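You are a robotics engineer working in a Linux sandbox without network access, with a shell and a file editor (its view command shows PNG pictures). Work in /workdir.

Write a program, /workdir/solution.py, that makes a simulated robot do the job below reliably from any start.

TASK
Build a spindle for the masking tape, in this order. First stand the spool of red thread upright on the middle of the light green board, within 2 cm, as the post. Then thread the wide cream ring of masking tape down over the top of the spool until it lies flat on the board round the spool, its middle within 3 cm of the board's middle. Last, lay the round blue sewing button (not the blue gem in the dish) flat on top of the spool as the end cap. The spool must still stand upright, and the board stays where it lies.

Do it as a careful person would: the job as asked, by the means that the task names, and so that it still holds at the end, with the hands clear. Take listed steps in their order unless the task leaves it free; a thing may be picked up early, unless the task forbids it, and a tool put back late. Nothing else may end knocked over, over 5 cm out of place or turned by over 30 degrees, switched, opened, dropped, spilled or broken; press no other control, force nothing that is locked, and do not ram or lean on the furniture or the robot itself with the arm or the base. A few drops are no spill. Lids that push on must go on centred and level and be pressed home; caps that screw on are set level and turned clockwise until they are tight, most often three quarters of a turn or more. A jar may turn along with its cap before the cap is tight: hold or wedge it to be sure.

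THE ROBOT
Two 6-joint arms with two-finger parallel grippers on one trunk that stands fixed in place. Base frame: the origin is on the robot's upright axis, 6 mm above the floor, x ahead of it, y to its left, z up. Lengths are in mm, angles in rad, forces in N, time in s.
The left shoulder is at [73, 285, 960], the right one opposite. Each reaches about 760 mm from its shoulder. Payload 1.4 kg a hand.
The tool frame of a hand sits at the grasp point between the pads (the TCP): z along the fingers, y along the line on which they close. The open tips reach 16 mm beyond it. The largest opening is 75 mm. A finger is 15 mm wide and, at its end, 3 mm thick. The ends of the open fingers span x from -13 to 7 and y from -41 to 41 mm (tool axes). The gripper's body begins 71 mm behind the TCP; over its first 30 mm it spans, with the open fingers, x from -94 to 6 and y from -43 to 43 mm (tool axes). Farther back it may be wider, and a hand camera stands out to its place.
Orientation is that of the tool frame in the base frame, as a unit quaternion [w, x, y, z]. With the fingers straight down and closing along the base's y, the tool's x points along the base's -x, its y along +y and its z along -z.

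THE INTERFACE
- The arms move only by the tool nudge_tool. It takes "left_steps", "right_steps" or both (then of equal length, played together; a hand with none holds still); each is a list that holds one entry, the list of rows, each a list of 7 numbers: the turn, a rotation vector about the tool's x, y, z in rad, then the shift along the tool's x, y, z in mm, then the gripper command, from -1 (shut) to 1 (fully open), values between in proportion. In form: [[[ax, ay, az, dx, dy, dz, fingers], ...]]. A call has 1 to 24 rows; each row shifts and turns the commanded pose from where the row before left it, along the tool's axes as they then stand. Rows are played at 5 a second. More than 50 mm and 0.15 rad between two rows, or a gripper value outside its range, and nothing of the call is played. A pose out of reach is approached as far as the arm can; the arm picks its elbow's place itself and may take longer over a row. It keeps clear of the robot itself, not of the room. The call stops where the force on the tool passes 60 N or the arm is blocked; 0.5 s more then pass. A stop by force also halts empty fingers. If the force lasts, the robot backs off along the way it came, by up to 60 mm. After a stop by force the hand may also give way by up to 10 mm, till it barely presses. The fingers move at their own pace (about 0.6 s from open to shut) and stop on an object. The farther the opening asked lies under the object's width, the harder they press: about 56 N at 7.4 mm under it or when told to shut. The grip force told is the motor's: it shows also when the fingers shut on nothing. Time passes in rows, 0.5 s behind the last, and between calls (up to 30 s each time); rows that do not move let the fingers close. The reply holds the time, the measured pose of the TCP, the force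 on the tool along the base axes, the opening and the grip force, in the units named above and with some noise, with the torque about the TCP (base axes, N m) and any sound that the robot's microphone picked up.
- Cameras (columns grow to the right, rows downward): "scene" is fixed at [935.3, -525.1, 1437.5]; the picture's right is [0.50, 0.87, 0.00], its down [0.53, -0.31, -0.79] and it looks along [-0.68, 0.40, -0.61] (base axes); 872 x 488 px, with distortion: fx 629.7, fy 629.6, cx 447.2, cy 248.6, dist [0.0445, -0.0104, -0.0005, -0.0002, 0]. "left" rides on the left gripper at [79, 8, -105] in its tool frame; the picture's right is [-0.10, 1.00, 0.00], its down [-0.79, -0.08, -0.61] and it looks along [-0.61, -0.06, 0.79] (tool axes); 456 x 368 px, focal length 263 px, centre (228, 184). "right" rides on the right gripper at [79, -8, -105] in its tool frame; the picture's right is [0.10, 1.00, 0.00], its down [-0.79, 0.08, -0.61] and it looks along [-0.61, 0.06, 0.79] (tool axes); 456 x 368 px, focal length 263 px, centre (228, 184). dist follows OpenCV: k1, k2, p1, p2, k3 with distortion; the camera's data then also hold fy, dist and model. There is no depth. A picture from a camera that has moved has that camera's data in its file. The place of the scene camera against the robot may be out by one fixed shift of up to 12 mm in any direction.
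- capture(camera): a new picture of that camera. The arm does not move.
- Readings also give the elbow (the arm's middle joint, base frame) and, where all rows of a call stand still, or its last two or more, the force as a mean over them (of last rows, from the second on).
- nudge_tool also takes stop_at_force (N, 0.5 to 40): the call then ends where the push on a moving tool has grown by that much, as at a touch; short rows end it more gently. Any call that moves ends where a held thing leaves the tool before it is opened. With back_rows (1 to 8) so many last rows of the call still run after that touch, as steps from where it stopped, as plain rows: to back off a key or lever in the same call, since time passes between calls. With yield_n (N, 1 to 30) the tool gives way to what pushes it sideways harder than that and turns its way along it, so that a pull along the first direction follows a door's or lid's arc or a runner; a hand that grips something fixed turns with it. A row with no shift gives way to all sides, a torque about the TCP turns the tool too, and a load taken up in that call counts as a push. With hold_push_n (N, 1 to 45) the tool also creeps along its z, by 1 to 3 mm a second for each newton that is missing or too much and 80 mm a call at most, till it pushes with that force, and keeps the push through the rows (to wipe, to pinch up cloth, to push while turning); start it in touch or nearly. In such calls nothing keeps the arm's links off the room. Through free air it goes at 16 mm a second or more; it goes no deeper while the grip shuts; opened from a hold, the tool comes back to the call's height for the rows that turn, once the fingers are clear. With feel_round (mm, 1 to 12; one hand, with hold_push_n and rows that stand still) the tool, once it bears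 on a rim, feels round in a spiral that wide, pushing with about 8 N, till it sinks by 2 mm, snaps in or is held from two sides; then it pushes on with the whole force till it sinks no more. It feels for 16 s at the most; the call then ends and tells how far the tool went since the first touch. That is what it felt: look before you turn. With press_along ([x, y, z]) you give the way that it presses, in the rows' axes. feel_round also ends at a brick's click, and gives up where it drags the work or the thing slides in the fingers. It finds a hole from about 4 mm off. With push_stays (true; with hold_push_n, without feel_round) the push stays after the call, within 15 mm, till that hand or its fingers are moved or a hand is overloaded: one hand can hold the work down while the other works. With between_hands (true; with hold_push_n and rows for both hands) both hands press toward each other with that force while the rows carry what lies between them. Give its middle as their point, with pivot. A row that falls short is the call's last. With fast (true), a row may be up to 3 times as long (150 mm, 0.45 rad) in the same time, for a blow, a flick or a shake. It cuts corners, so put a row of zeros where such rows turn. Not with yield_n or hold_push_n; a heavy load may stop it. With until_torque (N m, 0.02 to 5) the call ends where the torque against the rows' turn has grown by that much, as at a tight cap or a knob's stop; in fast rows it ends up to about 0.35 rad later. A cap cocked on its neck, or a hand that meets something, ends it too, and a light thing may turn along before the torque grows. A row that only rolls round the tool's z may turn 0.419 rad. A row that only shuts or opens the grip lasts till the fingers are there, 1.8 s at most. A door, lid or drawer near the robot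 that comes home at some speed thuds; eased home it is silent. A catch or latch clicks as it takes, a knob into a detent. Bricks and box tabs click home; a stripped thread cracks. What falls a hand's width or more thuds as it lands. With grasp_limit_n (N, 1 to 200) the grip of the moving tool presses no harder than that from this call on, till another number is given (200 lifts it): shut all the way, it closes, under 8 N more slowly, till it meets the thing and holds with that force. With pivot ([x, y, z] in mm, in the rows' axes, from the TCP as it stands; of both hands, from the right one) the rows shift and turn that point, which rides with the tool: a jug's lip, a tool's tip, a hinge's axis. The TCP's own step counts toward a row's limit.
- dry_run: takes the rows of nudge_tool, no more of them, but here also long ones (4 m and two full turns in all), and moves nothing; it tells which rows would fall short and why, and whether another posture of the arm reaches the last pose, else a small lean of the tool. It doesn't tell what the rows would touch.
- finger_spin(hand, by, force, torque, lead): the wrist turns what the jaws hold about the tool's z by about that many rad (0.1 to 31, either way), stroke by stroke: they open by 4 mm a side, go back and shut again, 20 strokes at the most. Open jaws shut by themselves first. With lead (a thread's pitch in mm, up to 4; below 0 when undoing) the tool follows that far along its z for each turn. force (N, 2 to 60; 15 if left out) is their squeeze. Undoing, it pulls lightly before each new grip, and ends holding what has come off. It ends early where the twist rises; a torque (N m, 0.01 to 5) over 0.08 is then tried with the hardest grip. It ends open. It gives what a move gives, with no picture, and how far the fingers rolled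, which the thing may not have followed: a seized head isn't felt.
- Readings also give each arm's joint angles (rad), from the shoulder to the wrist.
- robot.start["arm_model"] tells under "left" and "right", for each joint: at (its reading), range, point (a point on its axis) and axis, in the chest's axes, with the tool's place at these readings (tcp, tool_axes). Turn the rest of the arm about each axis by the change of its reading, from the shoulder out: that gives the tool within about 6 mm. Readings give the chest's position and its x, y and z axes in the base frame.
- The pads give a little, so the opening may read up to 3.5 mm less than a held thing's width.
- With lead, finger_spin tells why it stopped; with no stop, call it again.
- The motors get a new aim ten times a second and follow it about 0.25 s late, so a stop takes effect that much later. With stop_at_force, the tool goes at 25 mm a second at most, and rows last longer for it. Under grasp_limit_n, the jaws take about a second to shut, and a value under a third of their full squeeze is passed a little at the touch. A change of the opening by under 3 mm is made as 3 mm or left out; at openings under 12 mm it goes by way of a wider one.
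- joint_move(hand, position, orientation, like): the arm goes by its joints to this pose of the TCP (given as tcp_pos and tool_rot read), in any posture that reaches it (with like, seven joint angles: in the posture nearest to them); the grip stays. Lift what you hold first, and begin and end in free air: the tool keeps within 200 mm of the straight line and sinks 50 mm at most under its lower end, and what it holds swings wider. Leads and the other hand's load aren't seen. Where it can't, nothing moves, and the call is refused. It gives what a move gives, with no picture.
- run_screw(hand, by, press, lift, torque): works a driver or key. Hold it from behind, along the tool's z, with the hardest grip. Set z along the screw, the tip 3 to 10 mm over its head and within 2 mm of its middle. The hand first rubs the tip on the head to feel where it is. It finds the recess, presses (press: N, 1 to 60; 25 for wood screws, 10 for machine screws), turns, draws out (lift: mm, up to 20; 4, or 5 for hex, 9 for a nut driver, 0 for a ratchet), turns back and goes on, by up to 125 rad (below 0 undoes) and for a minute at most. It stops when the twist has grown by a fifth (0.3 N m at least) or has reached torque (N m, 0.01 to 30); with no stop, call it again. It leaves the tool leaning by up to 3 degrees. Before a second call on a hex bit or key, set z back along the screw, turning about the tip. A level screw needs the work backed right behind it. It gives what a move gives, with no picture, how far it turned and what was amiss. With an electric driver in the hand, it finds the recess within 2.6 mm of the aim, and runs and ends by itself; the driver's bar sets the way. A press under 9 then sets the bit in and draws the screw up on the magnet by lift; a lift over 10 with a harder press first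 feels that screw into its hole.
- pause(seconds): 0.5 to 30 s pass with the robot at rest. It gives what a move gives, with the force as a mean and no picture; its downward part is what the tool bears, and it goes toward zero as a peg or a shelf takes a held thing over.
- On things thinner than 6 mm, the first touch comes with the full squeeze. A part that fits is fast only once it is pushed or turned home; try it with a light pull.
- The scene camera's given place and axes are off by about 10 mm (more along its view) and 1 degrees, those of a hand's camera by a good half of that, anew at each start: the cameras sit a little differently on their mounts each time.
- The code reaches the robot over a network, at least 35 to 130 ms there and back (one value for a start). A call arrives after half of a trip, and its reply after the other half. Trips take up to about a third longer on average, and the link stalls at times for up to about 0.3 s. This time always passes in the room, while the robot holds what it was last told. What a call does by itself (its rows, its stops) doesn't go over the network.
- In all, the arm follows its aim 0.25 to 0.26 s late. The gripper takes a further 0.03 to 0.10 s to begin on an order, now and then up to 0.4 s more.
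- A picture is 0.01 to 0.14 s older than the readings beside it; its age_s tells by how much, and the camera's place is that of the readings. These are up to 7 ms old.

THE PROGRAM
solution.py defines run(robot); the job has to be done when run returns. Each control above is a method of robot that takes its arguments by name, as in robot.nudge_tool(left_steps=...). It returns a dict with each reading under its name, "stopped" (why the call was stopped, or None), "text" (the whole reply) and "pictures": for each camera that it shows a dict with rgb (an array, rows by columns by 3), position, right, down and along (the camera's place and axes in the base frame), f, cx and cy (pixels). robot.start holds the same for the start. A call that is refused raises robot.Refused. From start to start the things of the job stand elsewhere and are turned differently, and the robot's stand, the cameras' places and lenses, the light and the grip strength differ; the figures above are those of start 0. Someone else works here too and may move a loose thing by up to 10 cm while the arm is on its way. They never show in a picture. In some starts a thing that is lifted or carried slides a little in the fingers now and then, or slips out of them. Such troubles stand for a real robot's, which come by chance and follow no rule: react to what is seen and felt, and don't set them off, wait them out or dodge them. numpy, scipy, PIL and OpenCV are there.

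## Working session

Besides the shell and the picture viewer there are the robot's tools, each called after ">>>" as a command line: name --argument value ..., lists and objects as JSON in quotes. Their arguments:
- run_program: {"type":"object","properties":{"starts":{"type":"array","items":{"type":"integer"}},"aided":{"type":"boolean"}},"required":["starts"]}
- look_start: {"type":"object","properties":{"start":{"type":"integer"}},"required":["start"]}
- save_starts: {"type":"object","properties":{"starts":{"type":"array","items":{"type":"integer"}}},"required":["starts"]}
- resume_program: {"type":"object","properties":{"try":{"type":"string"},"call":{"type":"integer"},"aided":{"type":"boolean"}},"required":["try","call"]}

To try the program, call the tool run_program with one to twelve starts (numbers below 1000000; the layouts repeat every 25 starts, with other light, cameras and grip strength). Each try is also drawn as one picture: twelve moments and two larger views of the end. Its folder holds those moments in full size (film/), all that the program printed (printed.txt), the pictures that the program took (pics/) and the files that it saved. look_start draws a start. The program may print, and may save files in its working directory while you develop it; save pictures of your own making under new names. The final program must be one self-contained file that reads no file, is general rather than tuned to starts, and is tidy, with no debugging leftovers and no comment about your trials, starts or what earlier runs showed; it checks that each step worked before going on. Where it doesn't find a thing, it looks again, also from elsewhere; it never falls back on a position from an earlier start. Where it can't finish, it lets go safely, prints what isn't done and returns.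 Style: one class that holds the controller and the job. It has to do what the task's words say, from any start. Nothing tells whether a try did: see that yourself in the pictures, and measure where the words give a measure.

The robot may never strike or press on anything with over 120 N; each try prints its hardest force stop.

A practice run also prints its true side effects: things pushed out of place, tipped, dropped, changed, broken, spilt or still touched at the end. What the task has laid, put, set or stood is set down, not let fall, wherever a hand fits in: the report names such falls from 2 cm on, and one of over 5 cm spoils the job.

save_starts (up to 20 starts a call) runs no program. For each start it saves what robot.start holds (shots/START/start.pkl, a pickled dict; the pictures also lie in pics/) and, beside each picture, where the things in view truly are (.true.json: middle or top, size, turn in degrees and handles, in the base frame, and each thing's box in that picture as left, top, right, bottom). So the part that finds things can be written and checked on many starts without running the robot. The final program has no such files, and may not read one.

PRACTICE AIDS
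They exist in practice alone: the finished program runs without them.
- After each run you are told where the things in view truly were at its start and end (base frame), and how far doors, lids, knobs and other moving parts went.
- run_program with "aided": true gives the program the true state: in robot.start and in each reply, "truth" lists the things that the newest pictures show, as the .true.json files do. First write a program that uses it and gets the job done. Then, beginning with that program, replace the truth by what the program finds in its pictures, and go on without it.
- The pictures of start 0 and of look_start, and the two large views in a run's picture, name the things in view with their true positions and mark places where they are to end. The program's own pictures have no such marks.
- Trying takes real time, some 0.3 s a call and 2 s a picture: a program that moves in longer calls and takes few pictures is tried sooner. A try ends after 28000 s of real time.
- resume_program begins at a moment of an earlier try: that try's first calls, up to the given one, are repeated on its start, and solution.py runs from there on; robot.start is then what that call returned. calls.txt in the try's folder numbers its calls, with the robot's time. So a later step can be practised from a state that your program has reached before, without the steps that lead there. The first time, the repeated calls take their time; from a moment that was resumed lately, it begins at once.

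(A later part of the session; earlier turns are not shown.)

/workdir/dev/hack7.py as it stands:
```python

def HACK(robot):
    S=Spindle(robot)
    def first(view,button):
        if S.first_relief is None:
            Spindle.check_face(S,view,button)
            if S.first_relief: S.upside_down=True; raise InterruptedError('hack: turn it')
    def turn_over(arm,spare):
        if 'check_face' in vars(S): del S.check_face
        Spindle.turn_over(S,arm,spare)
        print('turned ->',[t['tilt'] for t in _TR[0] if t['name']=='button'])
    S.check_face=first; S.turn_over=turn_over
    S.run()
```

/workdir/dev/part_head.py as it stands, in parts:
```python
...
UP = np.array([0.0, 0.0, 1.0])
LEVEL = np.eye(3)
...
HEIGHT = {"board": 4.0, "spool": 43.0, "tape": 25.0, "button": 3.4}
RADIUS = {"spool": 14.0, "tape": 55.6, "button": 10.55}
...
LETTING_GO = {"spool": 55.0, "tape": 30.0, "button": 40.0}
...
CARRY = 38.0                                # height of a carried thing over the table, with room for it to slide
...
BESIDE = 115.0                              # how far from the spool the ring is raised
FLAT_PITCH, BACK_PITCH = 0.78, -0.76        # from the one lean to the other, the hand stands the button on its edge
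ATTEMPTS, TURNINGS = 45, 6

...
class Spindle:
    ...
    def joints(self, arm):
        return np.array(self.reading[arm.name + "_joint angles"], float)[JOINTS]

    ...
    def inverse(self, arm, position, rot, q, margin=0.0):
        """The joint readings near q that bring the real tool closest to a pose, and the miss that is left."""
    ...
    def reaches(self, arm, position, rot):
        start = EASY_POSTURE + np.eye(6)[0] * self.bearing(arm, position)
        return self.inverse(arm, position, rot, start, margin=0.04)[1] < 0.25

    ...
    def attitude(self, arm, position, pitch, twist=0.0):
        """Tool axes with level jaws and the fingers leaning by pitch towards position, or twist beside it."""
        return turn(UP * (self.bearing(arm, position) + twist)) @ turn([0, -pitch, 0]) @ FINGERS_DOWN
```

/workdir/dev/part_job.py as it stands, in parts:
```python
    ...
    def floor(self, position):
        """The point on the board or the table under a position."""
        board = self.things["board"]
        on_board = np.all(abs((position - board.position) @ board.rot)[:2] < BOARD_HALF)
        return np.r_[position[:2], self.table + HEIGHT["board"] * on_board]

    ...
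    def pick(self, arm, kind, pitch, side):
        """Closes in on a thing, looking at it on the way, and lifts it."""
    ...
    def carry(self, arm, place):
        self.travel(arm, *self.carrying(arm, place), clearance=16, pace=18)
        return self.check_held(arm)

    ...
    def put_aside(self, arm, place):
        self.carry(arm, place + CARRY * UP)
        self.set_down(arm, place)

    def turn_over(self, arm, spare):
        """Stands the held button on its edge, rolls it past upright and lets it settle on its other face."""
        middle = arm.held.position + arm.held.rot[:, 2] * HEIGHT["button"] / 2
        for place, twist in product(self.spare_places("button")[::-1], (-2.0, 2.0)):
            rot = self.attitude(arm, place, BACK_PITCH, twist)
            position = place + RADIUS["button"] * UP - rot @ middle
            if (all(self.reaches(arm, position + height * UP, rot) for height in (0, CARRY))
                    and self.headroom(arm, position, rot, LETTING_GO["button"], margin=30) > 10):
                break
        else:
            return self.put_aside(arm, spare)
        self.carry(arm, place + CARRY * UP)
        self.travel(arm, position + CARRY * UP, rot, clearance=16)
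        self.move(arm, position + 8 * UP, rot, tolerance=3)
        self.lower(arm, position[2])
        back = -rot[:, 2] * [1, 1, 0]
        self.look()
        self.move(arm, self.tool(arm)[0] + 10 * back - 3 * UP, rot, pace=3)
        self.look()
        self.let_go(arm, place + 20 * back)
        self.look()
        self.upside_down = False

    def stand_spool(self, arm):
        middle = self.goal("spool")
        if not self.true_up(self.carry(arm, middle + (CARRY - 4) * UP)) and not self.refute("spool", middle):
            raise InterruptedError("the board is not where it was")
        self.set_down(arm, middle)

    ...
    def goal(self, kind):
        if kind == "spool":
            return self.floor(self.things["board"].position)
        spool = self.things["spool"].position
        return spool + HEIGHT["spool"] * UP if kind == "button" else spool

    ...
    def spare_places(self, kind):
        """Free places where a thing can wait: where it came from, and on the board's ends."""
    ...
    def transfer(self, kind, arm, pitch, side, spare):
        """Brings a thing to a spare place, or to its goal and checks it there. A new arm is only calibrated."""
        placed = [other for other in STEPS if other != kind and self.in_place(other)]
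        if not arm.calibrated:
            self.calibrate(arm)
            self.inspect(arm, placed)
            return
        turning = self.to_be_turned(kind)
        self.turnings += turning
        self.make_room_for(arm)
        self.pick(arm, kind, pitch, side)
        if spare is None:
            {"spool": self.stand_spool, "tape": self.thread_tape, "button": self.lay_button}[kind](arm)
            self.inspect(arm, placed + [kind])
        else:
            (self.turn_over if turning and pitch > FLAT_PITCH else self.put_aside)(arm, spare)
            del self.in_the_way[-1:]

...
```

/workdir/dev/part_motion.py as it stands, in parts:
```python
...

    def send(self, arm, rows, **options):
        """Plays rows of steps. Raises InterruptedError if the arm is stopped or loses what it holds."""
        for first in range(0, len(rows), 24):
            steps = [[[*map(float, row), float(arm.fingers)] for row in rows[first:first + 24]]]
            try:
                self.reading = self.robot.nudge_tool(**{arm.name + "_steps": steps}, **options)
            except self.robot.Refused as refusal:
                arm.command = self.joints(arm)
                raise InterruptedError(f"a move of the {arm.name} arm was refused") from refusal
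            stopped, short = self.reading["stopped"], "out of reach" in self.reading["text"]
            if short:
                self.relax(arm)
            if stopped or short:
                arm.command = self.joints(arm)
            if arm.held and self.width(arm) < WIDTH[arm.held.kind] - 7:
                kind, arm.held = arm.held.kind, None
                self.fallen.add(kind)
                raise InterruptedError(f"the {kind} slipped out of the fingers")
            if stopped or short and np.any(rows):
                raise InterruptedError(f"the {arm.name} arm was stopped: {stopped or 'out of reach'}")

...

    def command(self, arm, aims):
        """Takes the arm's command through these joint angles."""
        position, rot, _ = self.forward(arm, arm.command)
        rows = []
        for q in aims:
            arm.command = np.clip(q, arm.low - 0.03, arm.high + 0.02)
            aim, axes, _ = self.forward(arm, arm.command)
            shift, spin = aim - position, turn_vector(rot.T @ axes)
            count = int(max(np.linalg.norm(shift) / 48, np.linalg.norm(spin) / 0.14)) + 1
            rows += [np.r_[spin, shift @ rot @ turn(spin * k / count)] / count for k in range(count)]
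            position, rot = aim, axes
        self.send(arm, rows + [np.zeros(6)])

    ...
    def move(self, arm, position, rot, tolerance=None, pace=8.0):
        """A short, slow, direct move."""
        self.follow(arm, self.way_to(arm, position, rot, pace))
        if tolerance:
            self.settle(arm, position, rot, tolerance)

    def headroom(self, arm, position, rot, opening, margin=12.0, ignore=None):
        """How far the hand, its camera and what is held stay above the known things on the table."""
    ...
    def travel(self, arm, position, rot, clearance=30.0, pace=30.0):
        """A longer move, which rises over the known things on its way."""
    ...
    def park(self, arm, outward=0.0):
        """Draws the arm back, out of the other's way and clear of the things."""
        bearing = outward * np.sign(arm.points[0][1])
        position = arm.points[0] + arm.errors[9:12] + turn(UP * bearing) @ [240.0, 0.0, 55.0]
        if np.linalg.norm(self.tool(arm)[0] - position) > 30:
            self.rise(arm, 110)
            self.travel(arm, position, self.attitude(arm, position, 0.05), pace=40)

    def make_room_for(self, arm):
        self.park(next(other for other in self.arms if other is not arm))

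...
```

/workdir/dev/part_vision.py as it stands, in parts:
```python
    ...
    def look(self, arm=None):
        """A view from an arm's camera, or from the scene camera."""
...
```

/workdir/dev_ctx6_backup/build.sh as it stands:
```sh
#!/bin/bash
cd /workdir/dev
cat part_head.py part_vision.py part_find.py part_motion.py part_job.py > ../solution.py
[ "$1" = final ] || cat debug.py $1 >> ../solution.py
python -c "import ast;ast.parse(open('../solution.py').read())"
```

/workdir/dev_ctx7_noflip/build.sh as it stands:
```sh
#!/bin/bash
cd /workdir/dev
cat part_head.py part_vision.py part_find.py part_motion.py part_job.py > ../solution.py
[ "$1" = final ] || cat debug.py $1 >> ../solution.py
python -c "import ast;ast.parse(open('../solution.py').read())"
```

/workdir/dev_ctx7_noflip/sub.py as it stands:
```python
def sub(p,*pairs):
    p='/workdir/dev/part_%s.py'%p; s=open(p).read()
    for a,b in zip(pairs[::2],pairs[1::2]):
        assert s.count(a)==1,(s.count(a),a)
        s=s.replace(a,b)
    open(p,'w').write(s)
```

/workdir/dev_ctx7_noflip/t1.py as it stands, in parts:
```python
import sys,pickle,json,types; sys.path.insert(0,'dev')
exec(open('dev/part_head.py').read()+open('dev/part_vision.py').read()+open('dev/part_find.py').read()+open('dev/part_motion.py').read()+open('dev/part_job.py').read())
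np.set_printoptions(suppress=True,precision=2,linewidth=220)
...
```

>>> run_program --starts '[4000,4028,4033,4035]' --aided true

```text
start 4000: the program ran to its end; ended at 245 s after 193 calls; force stops 0; side effects: none; picture: runs/032_start4000/film.png
truly, at the start (base frame, mm): thread spool middle [489.0, -284.0, 795.0], turned -103.0 degrees; small green backdrop board middle [415.0, -32.0, 776.0], turned 91.0 degrees; masking tape middle [388.0, -383.0, 786.0], turned -162.0 degrees; button middle [399.0, 258.0, 776.0], turned -50.0 degrees; spoon middle [635.0, -27.0, 783.0], turned -86.0 degrees
truly, at the end (base frame, mm): thread spool middle [417.0, -34.0, 799.0], turned -67.0 degrees; small green backdrop board middle [415.0, -33.0, 776.0], turned 91.0 degrees; masking tape middle [412.0, -30.0, 790.0], turned -111.0 degrees; button middle [417.0, -34.0, 823.0], turned 66.0 degrees; water bead pouch middle [708.0, -320.0, 780.0]
truly, parts that move: kitchen scale tare button slides from 0 (shut) to 2 (open) mm: -0 at the start, -0 to -0 on the way, -0 at the end
Trying again: hack: turn it
Trying again: the left arm was stopped: out of reach
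Trying again: the left arm was stopped: out of reach
turned -> [0]
The spindle is built.
calls 193 real 231

start 4028: the program ran to its end; ended at 402 s after 291 calls; force stops 0; side effects: button tipped; picture: runs/032_start4028/film.png
truly, at the start (base frame, mm): thread spool middle [669.0, -220.0, 804.0], turned 30.0 degrees; small green backdrop board middle [582.0, 36.0, 784.0], turned -121.0 degrees; masking tape middle [551.0, -293.0, 795.0], turned 41.0 degrees; button middle [517.0, 297.0, 784.0], turned 70.0 degrees
truly, at the end (base frame, mm): thread spool middle [581.0, 34.0, 808.0], turned 58.0 degrees; small green backdrop board middle [582.0, 36.0, 784.0], turned -121.0 degrees; masking tape middle [555.0, -295.0, 795.0], turned 43.0 degrees; button middle [596.0, 162.0, 797.0], turned -170.0 degrees
truly, parts that move: rubber roll turns from 0 (shut) to 360 (open) degrees: 0 at the start, 0 to 0 on the way, 0 at the end; kitchen scale tare button slides from 0 (shut) to 2 (open) mm: -0 at the start, -0 to -0 on the way, -0 at the end
Trying again: hack: turn it
turned -> [90]
Trying again: the button is not where it was
Trying again: the tape is not where it was
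Not placed: tape, button (the button is nowhere to be seen).
calls 291 real 354

start 4033: the program ran to its end; ended at 300 s after 272 calls; force stops 0; side effects: button tipped; picture: runs/032_start4033/film.png
truly, at the start (base frame, mm): thread spool middle [619.0, -229.0, 795.0], turned -49.0 degrees; small green backdrop board middle [514.0, -8.0, 776.0], turned 94.0 degrees; masking tape middle [542.0, -402.0, 786.0], turned 58.0 degrees; button middle [403.0, 117.0, 776.0], turned -114.0 degrees
truly, at the end (base frame, mm): thread spool middle [516.0, -5.0, 799.0], turned -24.0 degrees; small green backdrop board middle [514.0, -8.0, 776.0], turned 94.0 degrees; masking tape middle [514.0, 0.0, 790.0], turned 108.0 degrees; button middle [459.0, 101.0, 789.0], turned 69.0 degrees; spoon middle [696.0, -51.0, 783.0], turned -86.0 degrees; soaking bowl middle [773.0, 114.0, 803.0], turned -94.0 degrees; bead bowl middle [830.0, -60.0, 802.0], turned -94.0 degrees
truly, parts that move: rubber roll turns from 0 (shut) to 360 (open) degrees: 0 at the start, 0 to 0 on the way, 0 at the end
Trying again: the tape is not where it was
Trying again: hack: turn it
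Trying again: the right arm was stopped: out of reach
Trying again: the right arm was stopped: out of reach
Trying again: the right arm was stopped: out of reach
Trying again: the right arm was stopped: out of reach
Trying again: the right arm was stopped: out of reach
Trying again: the right arm was stopped: out of reach
Trying again: the right arm was stopped: out of reach
Trying again: the right arm was stopped: out of reach
Trying again: the right arm was stopped: out of reach
Trying again: the right arm was stopped: out of reach
Trying again: the right arm was stopped: out of reach
Trying again: the right arm was stopped: out of reach
Trying again: the right arm was stopped: out of reach
Trying again: the right arm was stopped: out of reach
Trying again: the right arm was stopped: out of reach
Trying again: the right arm was stopped: out of reach
Trying again: the right arm was stopped: out of reach
Trying again: the right arm was stopped: out of reach
Trying again: the right arm was stopped: out of reach
Trying again: the right arm was stopped: out of reach
Trying again: the right arm was stopped: out of reach
Trying again: the right arm was stopped: out of reach
Trying again: the right arm was stopped: out of reach
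Trying again: the right arm was stopped: out of reach
Trying again: the right arm was stopped: out of reach
Trying again: the right arm was stopped: out of reach
Trying again: the right arm was stopped: out of reach
Trying again: the right arm was stopped: out of reach
Trying again: the right arm was stopped: out of reach
Trying again: the right arm was stopped: out of reach
Trying again: the right arm was stopped: out of reach
Trying again: the right arm was stopped: out of reach
Trying again: the right arm was stopped: out of reach
Trying again: the right arm was stopped: out of reach
Trying again: the right arm was stopped: out of reach
Trying again: the right arm was stopped: out of reach
Trying again: the right arm was stopped: out of reach
Trying again: the right arm was stopped: out of reach
Trying again: the right arm was stopped: out of reach
Trying again: the right arm was stopped: out of reach
Not placed: button (too many attempts failed).
calls 272 real 242

start 4035: the program ran to its end; ended at 399 s after 288 calls; force stops 0; side effects: button tipped; picture: runs/032_start4035/film.png
truly, at the start (base frame, mm): thread spool middle [520.0, -152.0, 793.0], turned -61.0 degrees; small green backdrop board middle [460.0, 37.0, 773.0], turned -92.0 degrees; masking tape middle [481.0, -266.0, 784.0], turned 103.0 degrees; button middle [466.0, 239.0, 773.0], turned 18.0 degrees; spoon middle [625.0, 31.0, 780.0], turned -84.0 degrees; soaking bowl middle [696.0, 198.0, 801.0], turned -92.0 degrees
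truly, at the end (base frame, mm): thread spool middle [462.0, 41.0, 797.0], turned -39.0 degrees; small green backdrop board middle [460.0, 37.0, 773.0], turned -92.0 degrees; masking tape middle [476.0, -265.0, 784.0], turned 107.0 degrees; button middle [510.0, 154.0, 786.0], turned -173.0 degrees; soaking bowl middle [696.0, 198.0, 801.0], turned -92.0 degrees
truly, parts that move: kitchen scale tare button slides from 0 (shut) to 2 (open) mm: -0 at the start, -0 to -0 on the way, -0 at the end; rubber roll turns from 0 (shut) to 360 (open) degrees: 0 at the start, 0 to 0 on the way, 0 at the end
Trying again: hack: turn it
turned -> [90]
Trying again: the button is not where it was
Not placed: tape, button (the button is nowhere to be seen).
calls 288 real 349
```

```bash
cd /workdir && for s in 4000 4028 4033 4035; do echo == $s; grep -a -B4 -A22 -m1 ' turn_over(' runs/032_start$s/trace.txt | sed 's/spool\[.*button\[/button[/' | cut -c1-420; done
```

```text
== 4000
    #131 move(left, [403.2 254.3 846.1], R(p49.3)) -> None calls 1 err [-0.693 0.749 2.472]
      #132 look -> view132 button[410.4 255.2 834.0] t0
      #132 fit button -> <[407.3 254.7 831.7] tilt 2.4 s0.88/0.76> 
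    #132 check_held(left) -> view132 tool [9.7 0.3 14.7] world <[407.3 254.7 831.7] tilt 2.4> w 20.9
  #132 t166 turn_over(left, [387.6 -151.3 797.7])
    #133 travel(left, [465.2 83.5 852.7], R(p48.0), clearance=16, pace=18) -> None calls 1 err [-1.791 -1.550 -0.678]
      #134 look -> view134 button[470.4 82.2 838.0] t1
      #134 fit button -> <[467.5 79.7 835.4] tilt 0.4 s0.95/0.90> 
    #134 check_held(left) -> view134 tool [9.2 -0.1 14.6] world <[467.5 79.7 835.4] tilt 0.4> w 20.9
    #136 travel(left, [470.4 97.2 850.2], R(p43.5), clearance=16) -> None calls 2 err [0.369 2.055 -0.802]
      #137 settle(left, [470.4 97.2 820.2], R(p43.5), 3) -> None calls 0 err [-0.316 -0.163 -1.697]
    #137 move(left, [470.4 97.2 820.2], R(p43.5), tolerance=3) -> None calls 1 err [-0.316 -0.163 -1.697]
      #138 move(left, [470.1 97.0 811.2], R(p43.7), pace=4) -> None calls 1 err [-0.0 0.8 6.3]
    #141 lower(left, 812.25) -> None calls 4 at [471.6 99.0 819.2] F [-0.3, -0.7, 0.8] lag [0.004 0.010 0.000 -0.008 0.000 -0.002]
    #142 look -> view142 button[473.4 85.2 816.0] t94
    #143 move(left, [472.0 105.8 816.2], R(p43.5), pace=3) -> None calls 1 err [-0.900 -1.054 2.397]
    #144 look -> view144 button[473.4 90.2 816.0] t94
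      #146 move(left, [475.4 137.5 858.9], R(p44.1)) -> None calls 1 err [-0.066 1.232 -2.010]
    #147 look -> view147 button[479.4 63.2 798.0] t0
#147 t190 work_on(button)
  #147 plan(button, [470.1 95.5 797.7], [431.0 -38.1 840.6]) -> (left, 0.17, 1.00) 
  #147 t190 pick(left, button, 0.17, 1.00)
    #148 move(left, [475.8 147.9 883.7], R(p43.8), pace=15) -> None calls 1 err [-0.948 0.133 -1.593]
    #150 travel(left, [450.9 105.1 932.6], R(p10.0), clearance=10, pace=30) -> None calls 1 err [-0.6 1.2 -3.6]
    #151 look -> view151 button[479.4 63.2 798.0] t0
    #151 sight(view151, button, [470.1 95.5 797.7], 140, touched=False) -> <[475.6 63.7 797.4] tilt 0.0 s1.00/1.00> 
    #152 travel(left, [467.6 68.3 863.4], R(p10.0), clearance=10, pace=12) -> None calls 1 err [-0.024 1.865 -1.438]
== 4028
    #129 move(left, [518.8 297.5 866.6], R(p49.2)) -> None calls 1 err [0.575 0.261 0.574]
      #130 look -> view130 button[525.7 295.2 851.8] t0
      #130 fit button -> <[523.8 297.9 851.1] tilt 1.4 s0.93/0.86> 
    #130 check_held(left) -> view130 tool [9.3 0.2 13.8] world <[523.8 297.9 851.1] tilt 1.4> w 20.7
  #130 t166 turn_over(left, [490.6 -38.4 816.5])
    #131 travel(left, [608.5 157.4 870.6], R(p48.0), clearance=16, pace=18) -> None calls 1 err [-2.715 0.729 -0.954]
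      #132 look -> view132 button[612.7 157.2 854.8] t1
      #132 fit button -> <[610.5 157.0 853.4] tilt 0.3 s0.85/0.78> 
    #132 check_held(left) -> view132 tool [8.9 0.1 14.4] world <[610.5 157.0 853.4] tilt 0.3> w 20.7
    #134 travel(left, [610.1 170.9 868.7], R(p43.5), clearance=16) -> None calls 2 err [-4.1 1.3 -11.8]
      #135 settle(left, [610.1 170.9 838.7], R(p43.5), 3) -> None calls 0 err [0.601 0.401 1.145]
    #135 move(left, [610.1 170.9 838.7], R(p43.5), tolerance=3) -> None calls 1 err [0.601 0.401 1.145]
      #136 move(left, [610.7 171.3 829.7], R(p43.6), pace=4) -> None calls 1 err [1.2 -0.4 9.1]
    #139 lower(left, 830.69) -> None calls 4 at [612.0 171.5 841.7] F [5.3, 0.9, 0.2] lag [0.002 0.006 -0.007 0.001 0.000 -0.000]
    #140 look -> view140 button[615.7 158.2 834.8] t94
    #141 move(left, [610.8 178.3 838.7], R(p43.5), pace=3) -> None calls 1 err [0.476 0.459 2.114]
    #142 look -> view142 button[614.7 163.2 833.8] t93
      #144 move(left, [605.6 208.5 881.2], R(p44.0)) -> None calls 1 err [0.251 0.494 -0.931]
    #145 look -> view145 button[603.7 161.2 825.8] t90
#145 t190 work_on(button)
  #145 plan(button, [610.1 170.1 816.5], [589.2 32.9 859.3]) -> (left, 0.56, 1.00) 
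  #145 t190 pick(left, button, 0.56, 1.00)
    #146 move(left, [604.6 216.5 902.5], R(p43.3), pace=15) -> None calls 1 err [-0.052 -0.428 -0.440]
    #148 travel(left, [548.0 184.8 935.0], R(p32.0), clearance=10, pace=30) -> None calls 1 err [0.930 -0.535 0.011]
    #149 look -> view149 button[603.7 161.2 825.8] t90
    #149 sight(view149, button, [610.1 170.1 816.5], 140, touched=False) -> None 
    XX #149 pick InterruptedError('the button is not where it was')
== 4033
    #130 move(right, [394.8 122.7 831.4], R(p48.6)) -> None calls 1 err [0.593 1.193 0.424]
      #131 look -> view131 button[408.2 121.6 813.3] t0
      #131 fit button -> <[401.4 123.0 815.6] tilt 0.8 s0.84/0.75> 
    #131 check_held(right) -> view131 tool [8.2 -0.1 15.3] world <[401.4 123.0 815.6] tilt 0.8> w 20.5
  #131 t165 turn_over(right, [483.8 -121.7 780.0])
    #132 travel(right, [460.8 103.4 834.3], R(p48.0), clearance=16, pace=18) -> None calls 1 err [0.833 -1.928 2.876]
      #133 look -> view133 button[469.2 105.6 819.3] t1
      #133 fit button -> <[466.4 106.4 821.0] tilt 0.6 s1.00/0.95> 
    #133 check_held(right) -> view133 tool [7.4 0.1 16.0] world <[466.4 106.4 821.0] tilt 0.6> w 20.5
    #135 travel(right, [451.1 112.6 834.1], R(p43.5), clearance=16) -> None calls 2 err [-1.2 -4.1 -5.7]
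      #136 settle(right, [451.1 112.6 804.1], R(p43.5), 3) -> None calls 0 err [-1.838 -0.690 0.680]
    #136 move(right, [451.1 112.6 804.1], R(p43.5), tolerance=3) -> None calls 1 err [-1.838 -0.690 0.680]
      #137 move(right, [449.3 111.9 795.1], R(p43.7), pace=4) -> None calls 1 err [1.8 1.2 4.8]
    #140 lower(right, 796.09) -> None calls 4 at [450.5 113.6 800.4] F [-1.0, -0.6, 0.1] lag [0.002 -0.002 -0.002 0.004 -0.001 0.001]
    #141 look -> view141 button[469.2 106.6 790.3] t94
    #142 move(right, [444.0 116.0 797.4], R(p43.5), pace=3) -> None calls 1 err [1.155 -0.765 1.379]
    #143 look -> view143 button[464.2 107.6 789.3] t94
        !! 145 None ['right hand out of reach, approached as far as the arm can: row 5 (row 5: the arm would meet the other arm; short by 6.0 mm and 0.0 rad)', "right joints allow a turn about the tool's z of: [0.0, -0.175]"]
        XX #146 move InterruptedError('the right arm was stopped: out of reach')
#146 t189 take_stock()
  #146 t189 free_hands()
      !! 148 None ['right hand out of reach, approached as far as the arm can: row 1 (row 1: the arm would meet the other arm; short by 12.0 mm and 0.0 rad)', "right joints allow a turn about the tool's z of: [0.0, -0.175]"]
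      XX #149 move InterruptedError('the right arm was stopped: out of reach')
#149 t192 take_stock()
  #149 t192 free_hands()
      !! 151 None ['right hand out of reach, approached as far as the arm can: row 1 (row 1: the arm would meet the other arm; short by 8.0 mm and 0.0 rad)', "right joints allow a turn about the tool's z of: [0.0, -0.175]"]
      XX #152 move InterruptedError('the right arm was stopped: out of reach')
== 4035
    #149 move(left, [455.6 245.4 857.6], R(p49.3)) -> None calls 1 err [0.510 -0.089 -1.184]
      #150 look -> view150 button[456.6 243.4 841.0] t0
      #150 fit button -> <[458.4 244.8 838.6] tilt 1.4 s0.89/0.80> 
    #150 check_held(left) -> view150 tool [12.0 -0.2 13.4] world <[458.4 244.8 838.6] tilt 1.4> w 20.5
  #150 t187 turn_over(left, [398.0 -70.8 808.7])
    #151 travel(left, [499.4 154.4 864.5], R(p48.0), clearance=16, pace=18) -> None calls 1 err [0.260 0.417 0.228]
      #152 look -> view152 button[500.6 155.4 849.0] t1
      #152 fit button -> <[502.5 154.0 846.8] tilt 3.1 s0.86/0.81> 
    #152 check_held(left) -> view152 tool [11.5 0.2 14.1] world <[502.5 154.0 846.8] tilt 3.1> w 20.5
    #154 travel(left, [499.2 169.7 858.8], R(p43.5), clearance=16) -> None calls 2 err [1.870 0.855 -0.336]
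      #155 settle(left, [499.2 169.7 828.8], R(p43.5), 3) -> None calls 0 err [0.995 0.436 1.225]
    #155 move(left, [499.2 169.7 828.8], R(p43.5), tolerance=3) -> None calls 1 err [0.995 0.436 1.225]
      #156 move(left, [500.2 170.1 819.8], R(p43.6), pace=4) -> None calls 1 err [-0.1 -0.9 8.3]
    #159 lower(left, 820.76) -> None calls 4 at [500.2 169.4 830.1] F [-2.4, 0.2, 1.6] lag [-0.001 0.001 -0.001 -0.001 0.000 -0.001]
    #160 look -> view160 button[501.6 154.4 828.0] t94
    #161 move(left, [499.5 176.2 827.1], R(p43.5), pace=3) -> None calls 1 err [-0.051 -0.519 2.272]
    #162 look -> view162 button[499.6 159.4 828.0] t93
      #164 move(left, [495.9 205.8 869.9], R(p43.8)) -> None calls 1 err [-0.707 0.982 -2.594]
    #165 look -> view165 button[499.6 158.4 818.0] t90
#165 t210 work_on(button)
  #165 plan(button, [499.7 167.3 808.7], [452.1 44.9 851.7]) -> (left, 0.14, 1.00) 
  #165 t210 pick(left, button, 0.14, 1.00)
    #166 move(left, [494.2 216.2 894.7], R(p43.6), pace=15) -> None calls 1 err [-0.690 0.828 -0.513]
    #168 travel(left, [483.4 172.2 944.2], R(p8.0), clearance=10, pace=30) -> None calls 1 err [0.739 1.198 -0.742]
    #169 look -> view169 button[499.6 158.4 818.0] t90
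    #169 sight(view169, button, [499.7 167.3 808.7], 140, touched=False) -> None 
    XX #169 pick InterruptedError('the button is not where it was')
```

```bash
cd /workdir && python3 - <<'EOF'
exec(open('dev/sub.py').read())
s=open('dev/part_job.py').read()
old=s[s.index('    def turn_over(self'):s.index('    def stand_spool(self')]
sub('job',old,'''    def turn_over(self, arm, spare):
        """Holds the button on edge just over the board and lets go in gliding back, so it tips onto its other face."""
        middle = arm.held.position + arm.held.rot[:, 2] * HEIGHT["button"] / 2
        places = [place for place in self.spare_places("button") if self.floor(place)[2] > self.table]
        for place, twist in product(places, (-2.0, 2.0, -1.7, 2.2, 1.7, -2.2)):
            rot = self.attitude(arm, place, BACK_PITCH, twist)
            start, glide = place + (RADIUS["button"] + 6) * UP - rot @ middle, GLIDE * np.cross(rot[:, 1], UP)
            away_from_edge = (place + glide)[0] > self.goal("spool")[0] - 30
            if away_from_edge and all(self.reaches(arm, start + shift, rot)
                                      and self.headroom(arm, start + shift, rot, LETTING_GO["button"], margin=25) > 10
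                                      for shift in (CARRY * UP, 0, glide / 2, glide)):
                break
        else:
            return self.put_aside(arm, spare)
        self.carry(arm, place + CARRY * UP)
        self.travel(arm, start + CARRY * UP, rot, clearance=16)
        self.move(arm, start, rot, tolerance=2.5)
        arm.held, arm.fingers = None, 0.0
        self.command(arm, [self.inverse(arm, start + share * glide, rot, arm.command)[0] + arm.command - self.joints(arm)
                           for share in (1 / 3, 2 / 3, 1)], shut_rows=2)
        self.upside_down = False
        self.things["button"] = SimpleNamespace(position=self.floor(place + glide / 2), rot=LEVEL)
        self.look()

''',
'''        self.make_room_for(arm)
        self.pick(''','''        self.make_room_for(arm, outward=0.9 * turning)
        self.pick(''')
sub('motion','def send(self, arm, rows, **options):','def send(self, arm, rows, shut_rows=0, **options):',
'''        for first in range(0, len(rows), 24):
            steps = [[[*map(float, row), float(arm.fingers)] for row in rows[first:first + 24]]]
            try:
                self.reading = self.robot.nudge_tool(**{arm.name + "_steps": steps}, **options)
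''','''        steps = [[*map(float, row), -1.0 if k < shut_rows else float(arm.fingers)] for k, row in enumerate(rows)]
        for first in range(0, len(rows), 24):
            try:
                self.reading = self.robot.nudge_tool(**{arm.name + "_steps": [steps[first:first + 24]]}, **options)
''','def command(self, arm, aims):','def command(self, arm, aims, **options):','self.send(arm, rows + [np.zeros(6)])','self.send(arm, rows + [np.zeros(6)], **options)',
'''    def make_room_for(self, arm):
        self.park(next(other for other in self.arms if other is not arm))''','''    def make_room_for(self, arm, outward=0.0):
        self.park(next(other for other in self.arms if other is not arm), outward)''')
sub('head','0.78, -0.76 ','0.78, -0.66 ','ATTEMPTS, TURNINGS','GLIDE = 96.0\nATTEMPTS, TURNINGS')
EOF
dev/build.sh hack7.py; grep -a -B6 -A1 '!!' runs/032_start4000/trace.txt | cut -c1-260
```

```text
#101 t133 work_on(button)
  #101 plan(button, [406.0 255.5 791.5], [387.6 -151.3 797.7]) -> (left, 0.84, 1.00) 
  #101 t133 pick(left, button, 0.84, 1.00)
    #103 travel(left, [313.7 267.4 886.9], R(p48.0), clearance=10, pace=30) -> None calls 1 err [-0.621 0.367 -1.165]
    #104 look -> view104 spool[431.4 -36.8 797.2] t0 tape[425.4 -32.8 797.2] t0 button[412.4 255.2 794.0] t0
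    #104 sight(view104, button, [406.0 255.5 791.5], 140, touched=False) -> <[405.4 257.0 792.5] tilt 0.0 s1.00/1.00> 
      !! 105 None ["left hand out of reach, approached as far as the arm can: row 2 (row 2: the arm would meet the robot's body; short by 4.0 mm and 0.0 rad)", "left joints allow a turn about the tool's z of: [1.571, -1.745]"]
      XX #106 travel InterruptedError('the left arm was stopped: out of reach')
--
#109 t142 work_on(button)
  #109 plan(button, [405.4 257.0 792.5], [387.6 -151.3 797.7]) -> (left, 0.84, 1.00) 
  #109 t142 pick(left, button, 0.84, 1.00)
    #111 travel(left, [313.1 268.5 888.0], R(p48.0), clearance=10, pace=30) -> None calls 1 err [-1.9 -1.2 -4.2]
    #112 look -> view112 spool[431.4 -36.8 797.2] t0 tape[425.4 -32.8 797.2] t0 button[412.4 255.2 794.0] t0
    #112 sight(view112, button, [405.4 257.0 792.5], 140, touched=False) -> <[404.4 256.8 793.4] tilt 0.0 s1.00/1.00> 
      !! 113 None ["left hand out of reach, approached as far as the arm can: row 2 (row 2: the arm would meet the robot's body; short by 5.0 mm and 0.0 rad)", "left joints allow a turn about the tool's z of: [1.571, -1.745]"]
      XX #114 travel InterruptedError('the left arm was stopped: out of reach')
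```

>>> run_program --starts '[4000,4028,4033,4035,4031,4034]' --aided true

```text
start 4000: the program ran to its end; ended at 520 s after 316 calls; force stops 0; side effects: button tipped; picture: runs/033_start4000/film.png
truly, at the start (base frame, mm): thread spool middle [489.0, -284.0, 795.0], turned -103.0 degrees; small green backdrop board middle [415.0, -32.0, 776.0], turned 91.0 degrees; masking tape middle [388.0, -383.0, 786.0], turned -162.0 degrees; button middle [399.0, 258.0, 776.0], turned -50.0 degrees; spoon middle [635.0, -27.0, 783.0], turned -86.0 degrees
truly, at the end (base frame, mm): thread spool middle [415.0, -33.0, 799.0], turned -68.0 degrees; small green backdrop board middle [415.0, -32.0, 776.0], turned 91.0 degrees; masking tape middle [411.0, -26.0, 790.0], turned -110.0 degrees; button middle [415.0, -34.0, 823.0], turned -64.0 degrees; water bead pouch middle [708.0, -320.0, 780.0]
truly, parts that move: kitchen scale tare button slides from 0 (shut) to 2 (open) mm: -0 at the start, -0 to -0 on the way, -0 at the end
Trying again: hack: turn it
turned -> [180]
Trying again: the button needs another grip
Trying again: the button has turned over
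Trying again: the button is not where it was
Trying again: the button is not where it was
Trying again: the button is not where it was
Trying again: the button is not where it was
Trying again: the button is not where it was
The spindle is built.
calls 316 real 438

start 4028: the program ran to its end; ended at 492 s after 381 calls; force stops 0; side effects: button tipped; picture: runs/033_start4028/film.png
truly, at the start (base frame, mm): thread spool middle [669.0, -220.0, 804.0], turned 30.0 degrees; small green backdrop board middle [582.0, 36.0, 784.0], turned -121.0 degrees; masking tape middle [551.0, -293.0, 795.0], turned 41.0 degrees; button middle [517.0, 297.0, 784.0], turned 70.0 degrees
truly, at the end (base frame, mm): thread spool middle [587.0, 33.0, 808.0], turned 53.0 degrees; small green backdrop board middle [586.0, 35.0, 784.0], turned -122.0 degrees; masking tape middle [590.0, 44.0, 799.0], turned 79.0 degrees; button middle [589.0, 30.0, 831.0], turned -123.0 degrees
truly, parts that move: rubber roll turns from 0 (shut) to 360 (open) degrees: 0 at the start, 0 to 0 on the way, 0 at the end; kitchen scale tare button slides from 0 (shut) to 2 (open) mm: -0 at the start, -0 to -0 on the way, -0 at the end
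Trying again: hack: turn it
Trying again: the button slipped out of the fingers
Trying again: the button is not where it was
Trying again: the fingers missed the button
Trying again: the fingers missed the button
Trying again: the left arm was stopped: stopped in row 1 (left hand): the held thing left the tool; the commanded pose is now the measured one
Trying again: the left arm was stopped: stopped in row 1 (left hand): the held thing left the tool; the commanded pose is now the measured one
The spindle is built.
calls 381 real 448

start 4033: the program ran to its end; ended at 302 s after 226 calls; force stops 0; side effects: none; picture: runs/033_start4033/film.png
truly, at the start (base frame, mm): thread spool middle [619.0, -229.0, 795.0], turned -49.0 degrees; small green backdrop board middle [514.0, -8.0, 776.0], turned 94.0 degrees; masking tape middle [542.0, -402.0, 786.0], turned 58.0 degrees; button middle [403.0, 117.0, 776.0], turned -114.0 degrees
truly, at the end (base frame, mm): thread spool middle [519.0, -6.0, 799.0], turned -26.0 degrees; small green backdrop board middle [519.0, -8.0, 776.0], turned 92.0 degrees; masking tape middle [520.0, 1.0, 790.0], turned 102.0 degrees; button middle [419.0, 118.0, 776.0], turned -88.0 degrees
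truly, parts that move: rubber roll turns from 0 (shut) to 360 (open) degrees: 0 at the start, 0 to 0 on the way, 0 at the end
Trying again: hack: turn it
Trying again: the right arm was stopped: out of reach
Trying again: the fingers missed the button
Trying again: the fingers missed the button
Trying again: the button is not where it was
Not placed: button (the button is out of reach).
calls 226 real 260

start 4035: the program ran to its end; ended at 330 s after 237 calls; force stops 0; side effects: none; picture: runs/033_start4035/film.png
truly, at the start (base frame, mm): thread spool middle [520.0, -152.0, 793.0], turned -61.0 degrees; small green backdrop board middle [460.0, 37.0, 773.0], turned -92.0 degrees; masking tape middle [481.0, -266.0, 784.0], turned 103.0 degrees; button middle [466.0, 239.0, 773.0], turned 18.0 degrees; spoon middle [625.0, 31.0, 780.0], turned -84.0 degrees; soaking bowl middle [696.0, 198.0, 801.0], turned -92.0 degrees
truly, at the end (base frame, mm): thread spool middle [462.0, 39.0, 797.0], turned -38.0 degrees; small green backdrop board middle [460.0, 37.0, 773.0], turned -92.0 degrees; masking tape middle [461.0, 47.0, 788.0], turned 140.0 degrees; button middle [461.0, 38.0, 820.0], turned -14.0 degrees; soaking bowl middle [696.0, 198.0, 801.0], turned -92.0 degrees
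truly, parts that move: kitchen scale tare button slides from 0 (shut) to 2 (open) mm: -0 at the start, -0 to -0 on the way, -0 at the end
Trying again: hack: turn it
turned -> [180]
Trying again: the button has turned over
turned -> [0]
The spindle is built.
calls 237 real 305

start 4031: the program ran to its end; ended at 672 s after 533 calls; force stops 0; side effects: none; picture: runs/033_start4031/film.png
truly, at the start (base frame, mm): thread spool middle [722.0, -231.0, 804.0], turned 46.0 degrees; small green backdrop board middle [597.0, 115.0, 785.0], turned -105.0 degrees; masking tape middle [601.0, -281.0, 795.0], turned -166.0 degrees; button middle [618.0, 353.0, 785.0], turned -150.0 degrees
truly, at the end (base frame, mm): thread spool middle [609.0, 117.0, 808.0], turned 101.0 degrees; small green backdrop board middle [597.0, 115.0, 785.0], turned -105.0 degrees; masking tape middle [613.0, 116.0, 799.0], turned -123.0 degrees; button middle [612.0, 118.0, 832.0], turned -173.0 degrees
truly, parts that move: kitchen scale tare button slides from 0 (shut) to 2 (open) mm: -0 at the start, -0 to -0 on the way, -0 at the end; rubber roll turns from 0 (shut) to 360 (open) degrees: 0 at the start, 0 to 0 on the way, 0 at the end
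Trying again: hack: turn it
turned -> [0]
turned -> [0]
turned -> [0]
Trying again: the button is not where it was
turned -> [0]
turned -> [0]
Trying again: the button has turned over
The spindle is built.
calls 533 real 635

start 4034: the program ran to its end; ended at 466 s after 330 calls; force stops 0; side effects: none; picture: runs/033_start4034/film.png
truly, at the start (base frame, mm): thread spool middle [653.0, -268.0, 803.0], turned 5.0 degrees; small green backdrop board middle [567.0, 23.0, 784.0], turned -107.0 degrees; masking tape middle [517.0, -294.0, 794.0], turned -69.0 degrees; button middle [674.0, 244.0, 783.0], turned 136.0 degrees
truly, at the end (base frame, mm): thread spool middle [573.0, 25.0, 807.0], turned 34.0 degrees; small green backdrop board middle [567.0, 23.0, 784.0], turned -107.0 degrees; masking tape middle [576.0, 34.0, 798.0], turned -37.0 degrees; button middle [576.0, 24.0, 830.0], turned 155.0 degrees
truly, parts that move: rubber roll turns from 0 (shut) to 360 (open) degrees: 0 at the start, 0 to 0 on the way, 0 at the end; kitchen scale tare button slides from 0 (shut) to 2 (open) mm: -0 at the start, -0 to -0 on the way, -0 at the end
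Trying again: hack: turn it
turned -> [180]
Trying again: the button has turned over
Trying again: the button slipped out of the fingers
turned -> [180]
Trying again: the button has turned over
turned -> [0]
The spindle is built.
calls 330 real 421
```

```bash
cd /workdir && ls && ls dev dev_ctx7_noflip && wc -l dev/part_*.py dev_ctx7_noflip/part_*.py && ls runs | tail -20
```

```text
dev
dev_ctx4_backup
dev_ctx5_backup
dev_ctx6_backup
dev_ctx7_noflip
pics
runs
shots
solution.py
start0
summ.py
dev:
an1.py
an2.py
an3.py
an4.py
an5.py
an6.py
an7.py
base.py
bench.py
build.sh
debug.py
hack1.py
hack2.py
hack3.py
hack5.py
hack6.py
hack7.py
kin.py
mont.py
part_find.py
part_head.py
part_job.py
part_motion.py
part_vision.py
show.py
sub.py
t1.py
t2.py
t3.py
t4.py
t5.py
t6.py
u1.py
u2.py
u3.py
u4.py
u5.py
u6.py
u7.py
u8.py
u9.py
v1.py
v2.py
v3.py
v4.py
v5.py
vis.py
w1.py
w10.py
w2.py
w3.py
w4.py
w5.py
w6.py
w7.py
w8.py
w9.py
x1.py
x2.py
x3.py
x4.py
x5.py
x6.py
y1.py
y2.py
y3.py
y4.py
y5.py
y6.py
y7.py
z1.py
z2.py
z3.py
z4.py
z5.py

dev_ctx7_noflip:
an1.py
an2.py
an3.py
an4.py
an5.py
an6.py
an7.py
base.py
bench.py
build.sh
debug.py
hack1.py
hack2.py
hack3.py
hack5.py
hack6.py
kin.py
mont.py
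part_find.py
part_head.py
part_job.py
part_motion.py
part_vision.py
show.py
sub.py
t1.py
t2.py
t3.py
t4.py
t5.py
t6.py
u1.py
u2.py
u3.py
u4.py
u5.py
u6.py
u7.py
u8.py
u9.py
v1.py
v2.py
v3.py
v4.py
v5.py
vis.py
w1.py
w10.py
w2.py
w3.py
w4.py
w5.py
w6.py
w7.py
w8.py
w9.py
x1.py
x2.py
x3.py
x4.py
x5.py
x6.py
y1.py
y2.py
y3.py
y4.py
y5.py
y6.py
y7.py
z1.py
z2.py
z3.py
z4.py
z5.py
    73 dev/part_find.py
   207 dev/part_head.py
   525 dev/part_job.py
   186 dev/part_motion.py
   221 dev/part_vision.py
    73 dev_ctx7_noflip/part_find.py
   200 dev_ctx7_noflip/part_head.py
   482 dev_ctx7_noflip/part_job.py
   186 dev_ctx7_noflip/part_motion.py
   215 dev_ctx7_noflip/part_vision.py
  2368 total
031_start3002
031_start4000
031_start4001
031_start4002
031_start4003
031_start4005
031_start4006
031_start4008
031_start4012
031_start4013
032_start4000
032_start4028
032_start4033
032_start4035
033_start4000
033_start4028
033_start4031
033_start4033
033_start4034
033_start4035
```

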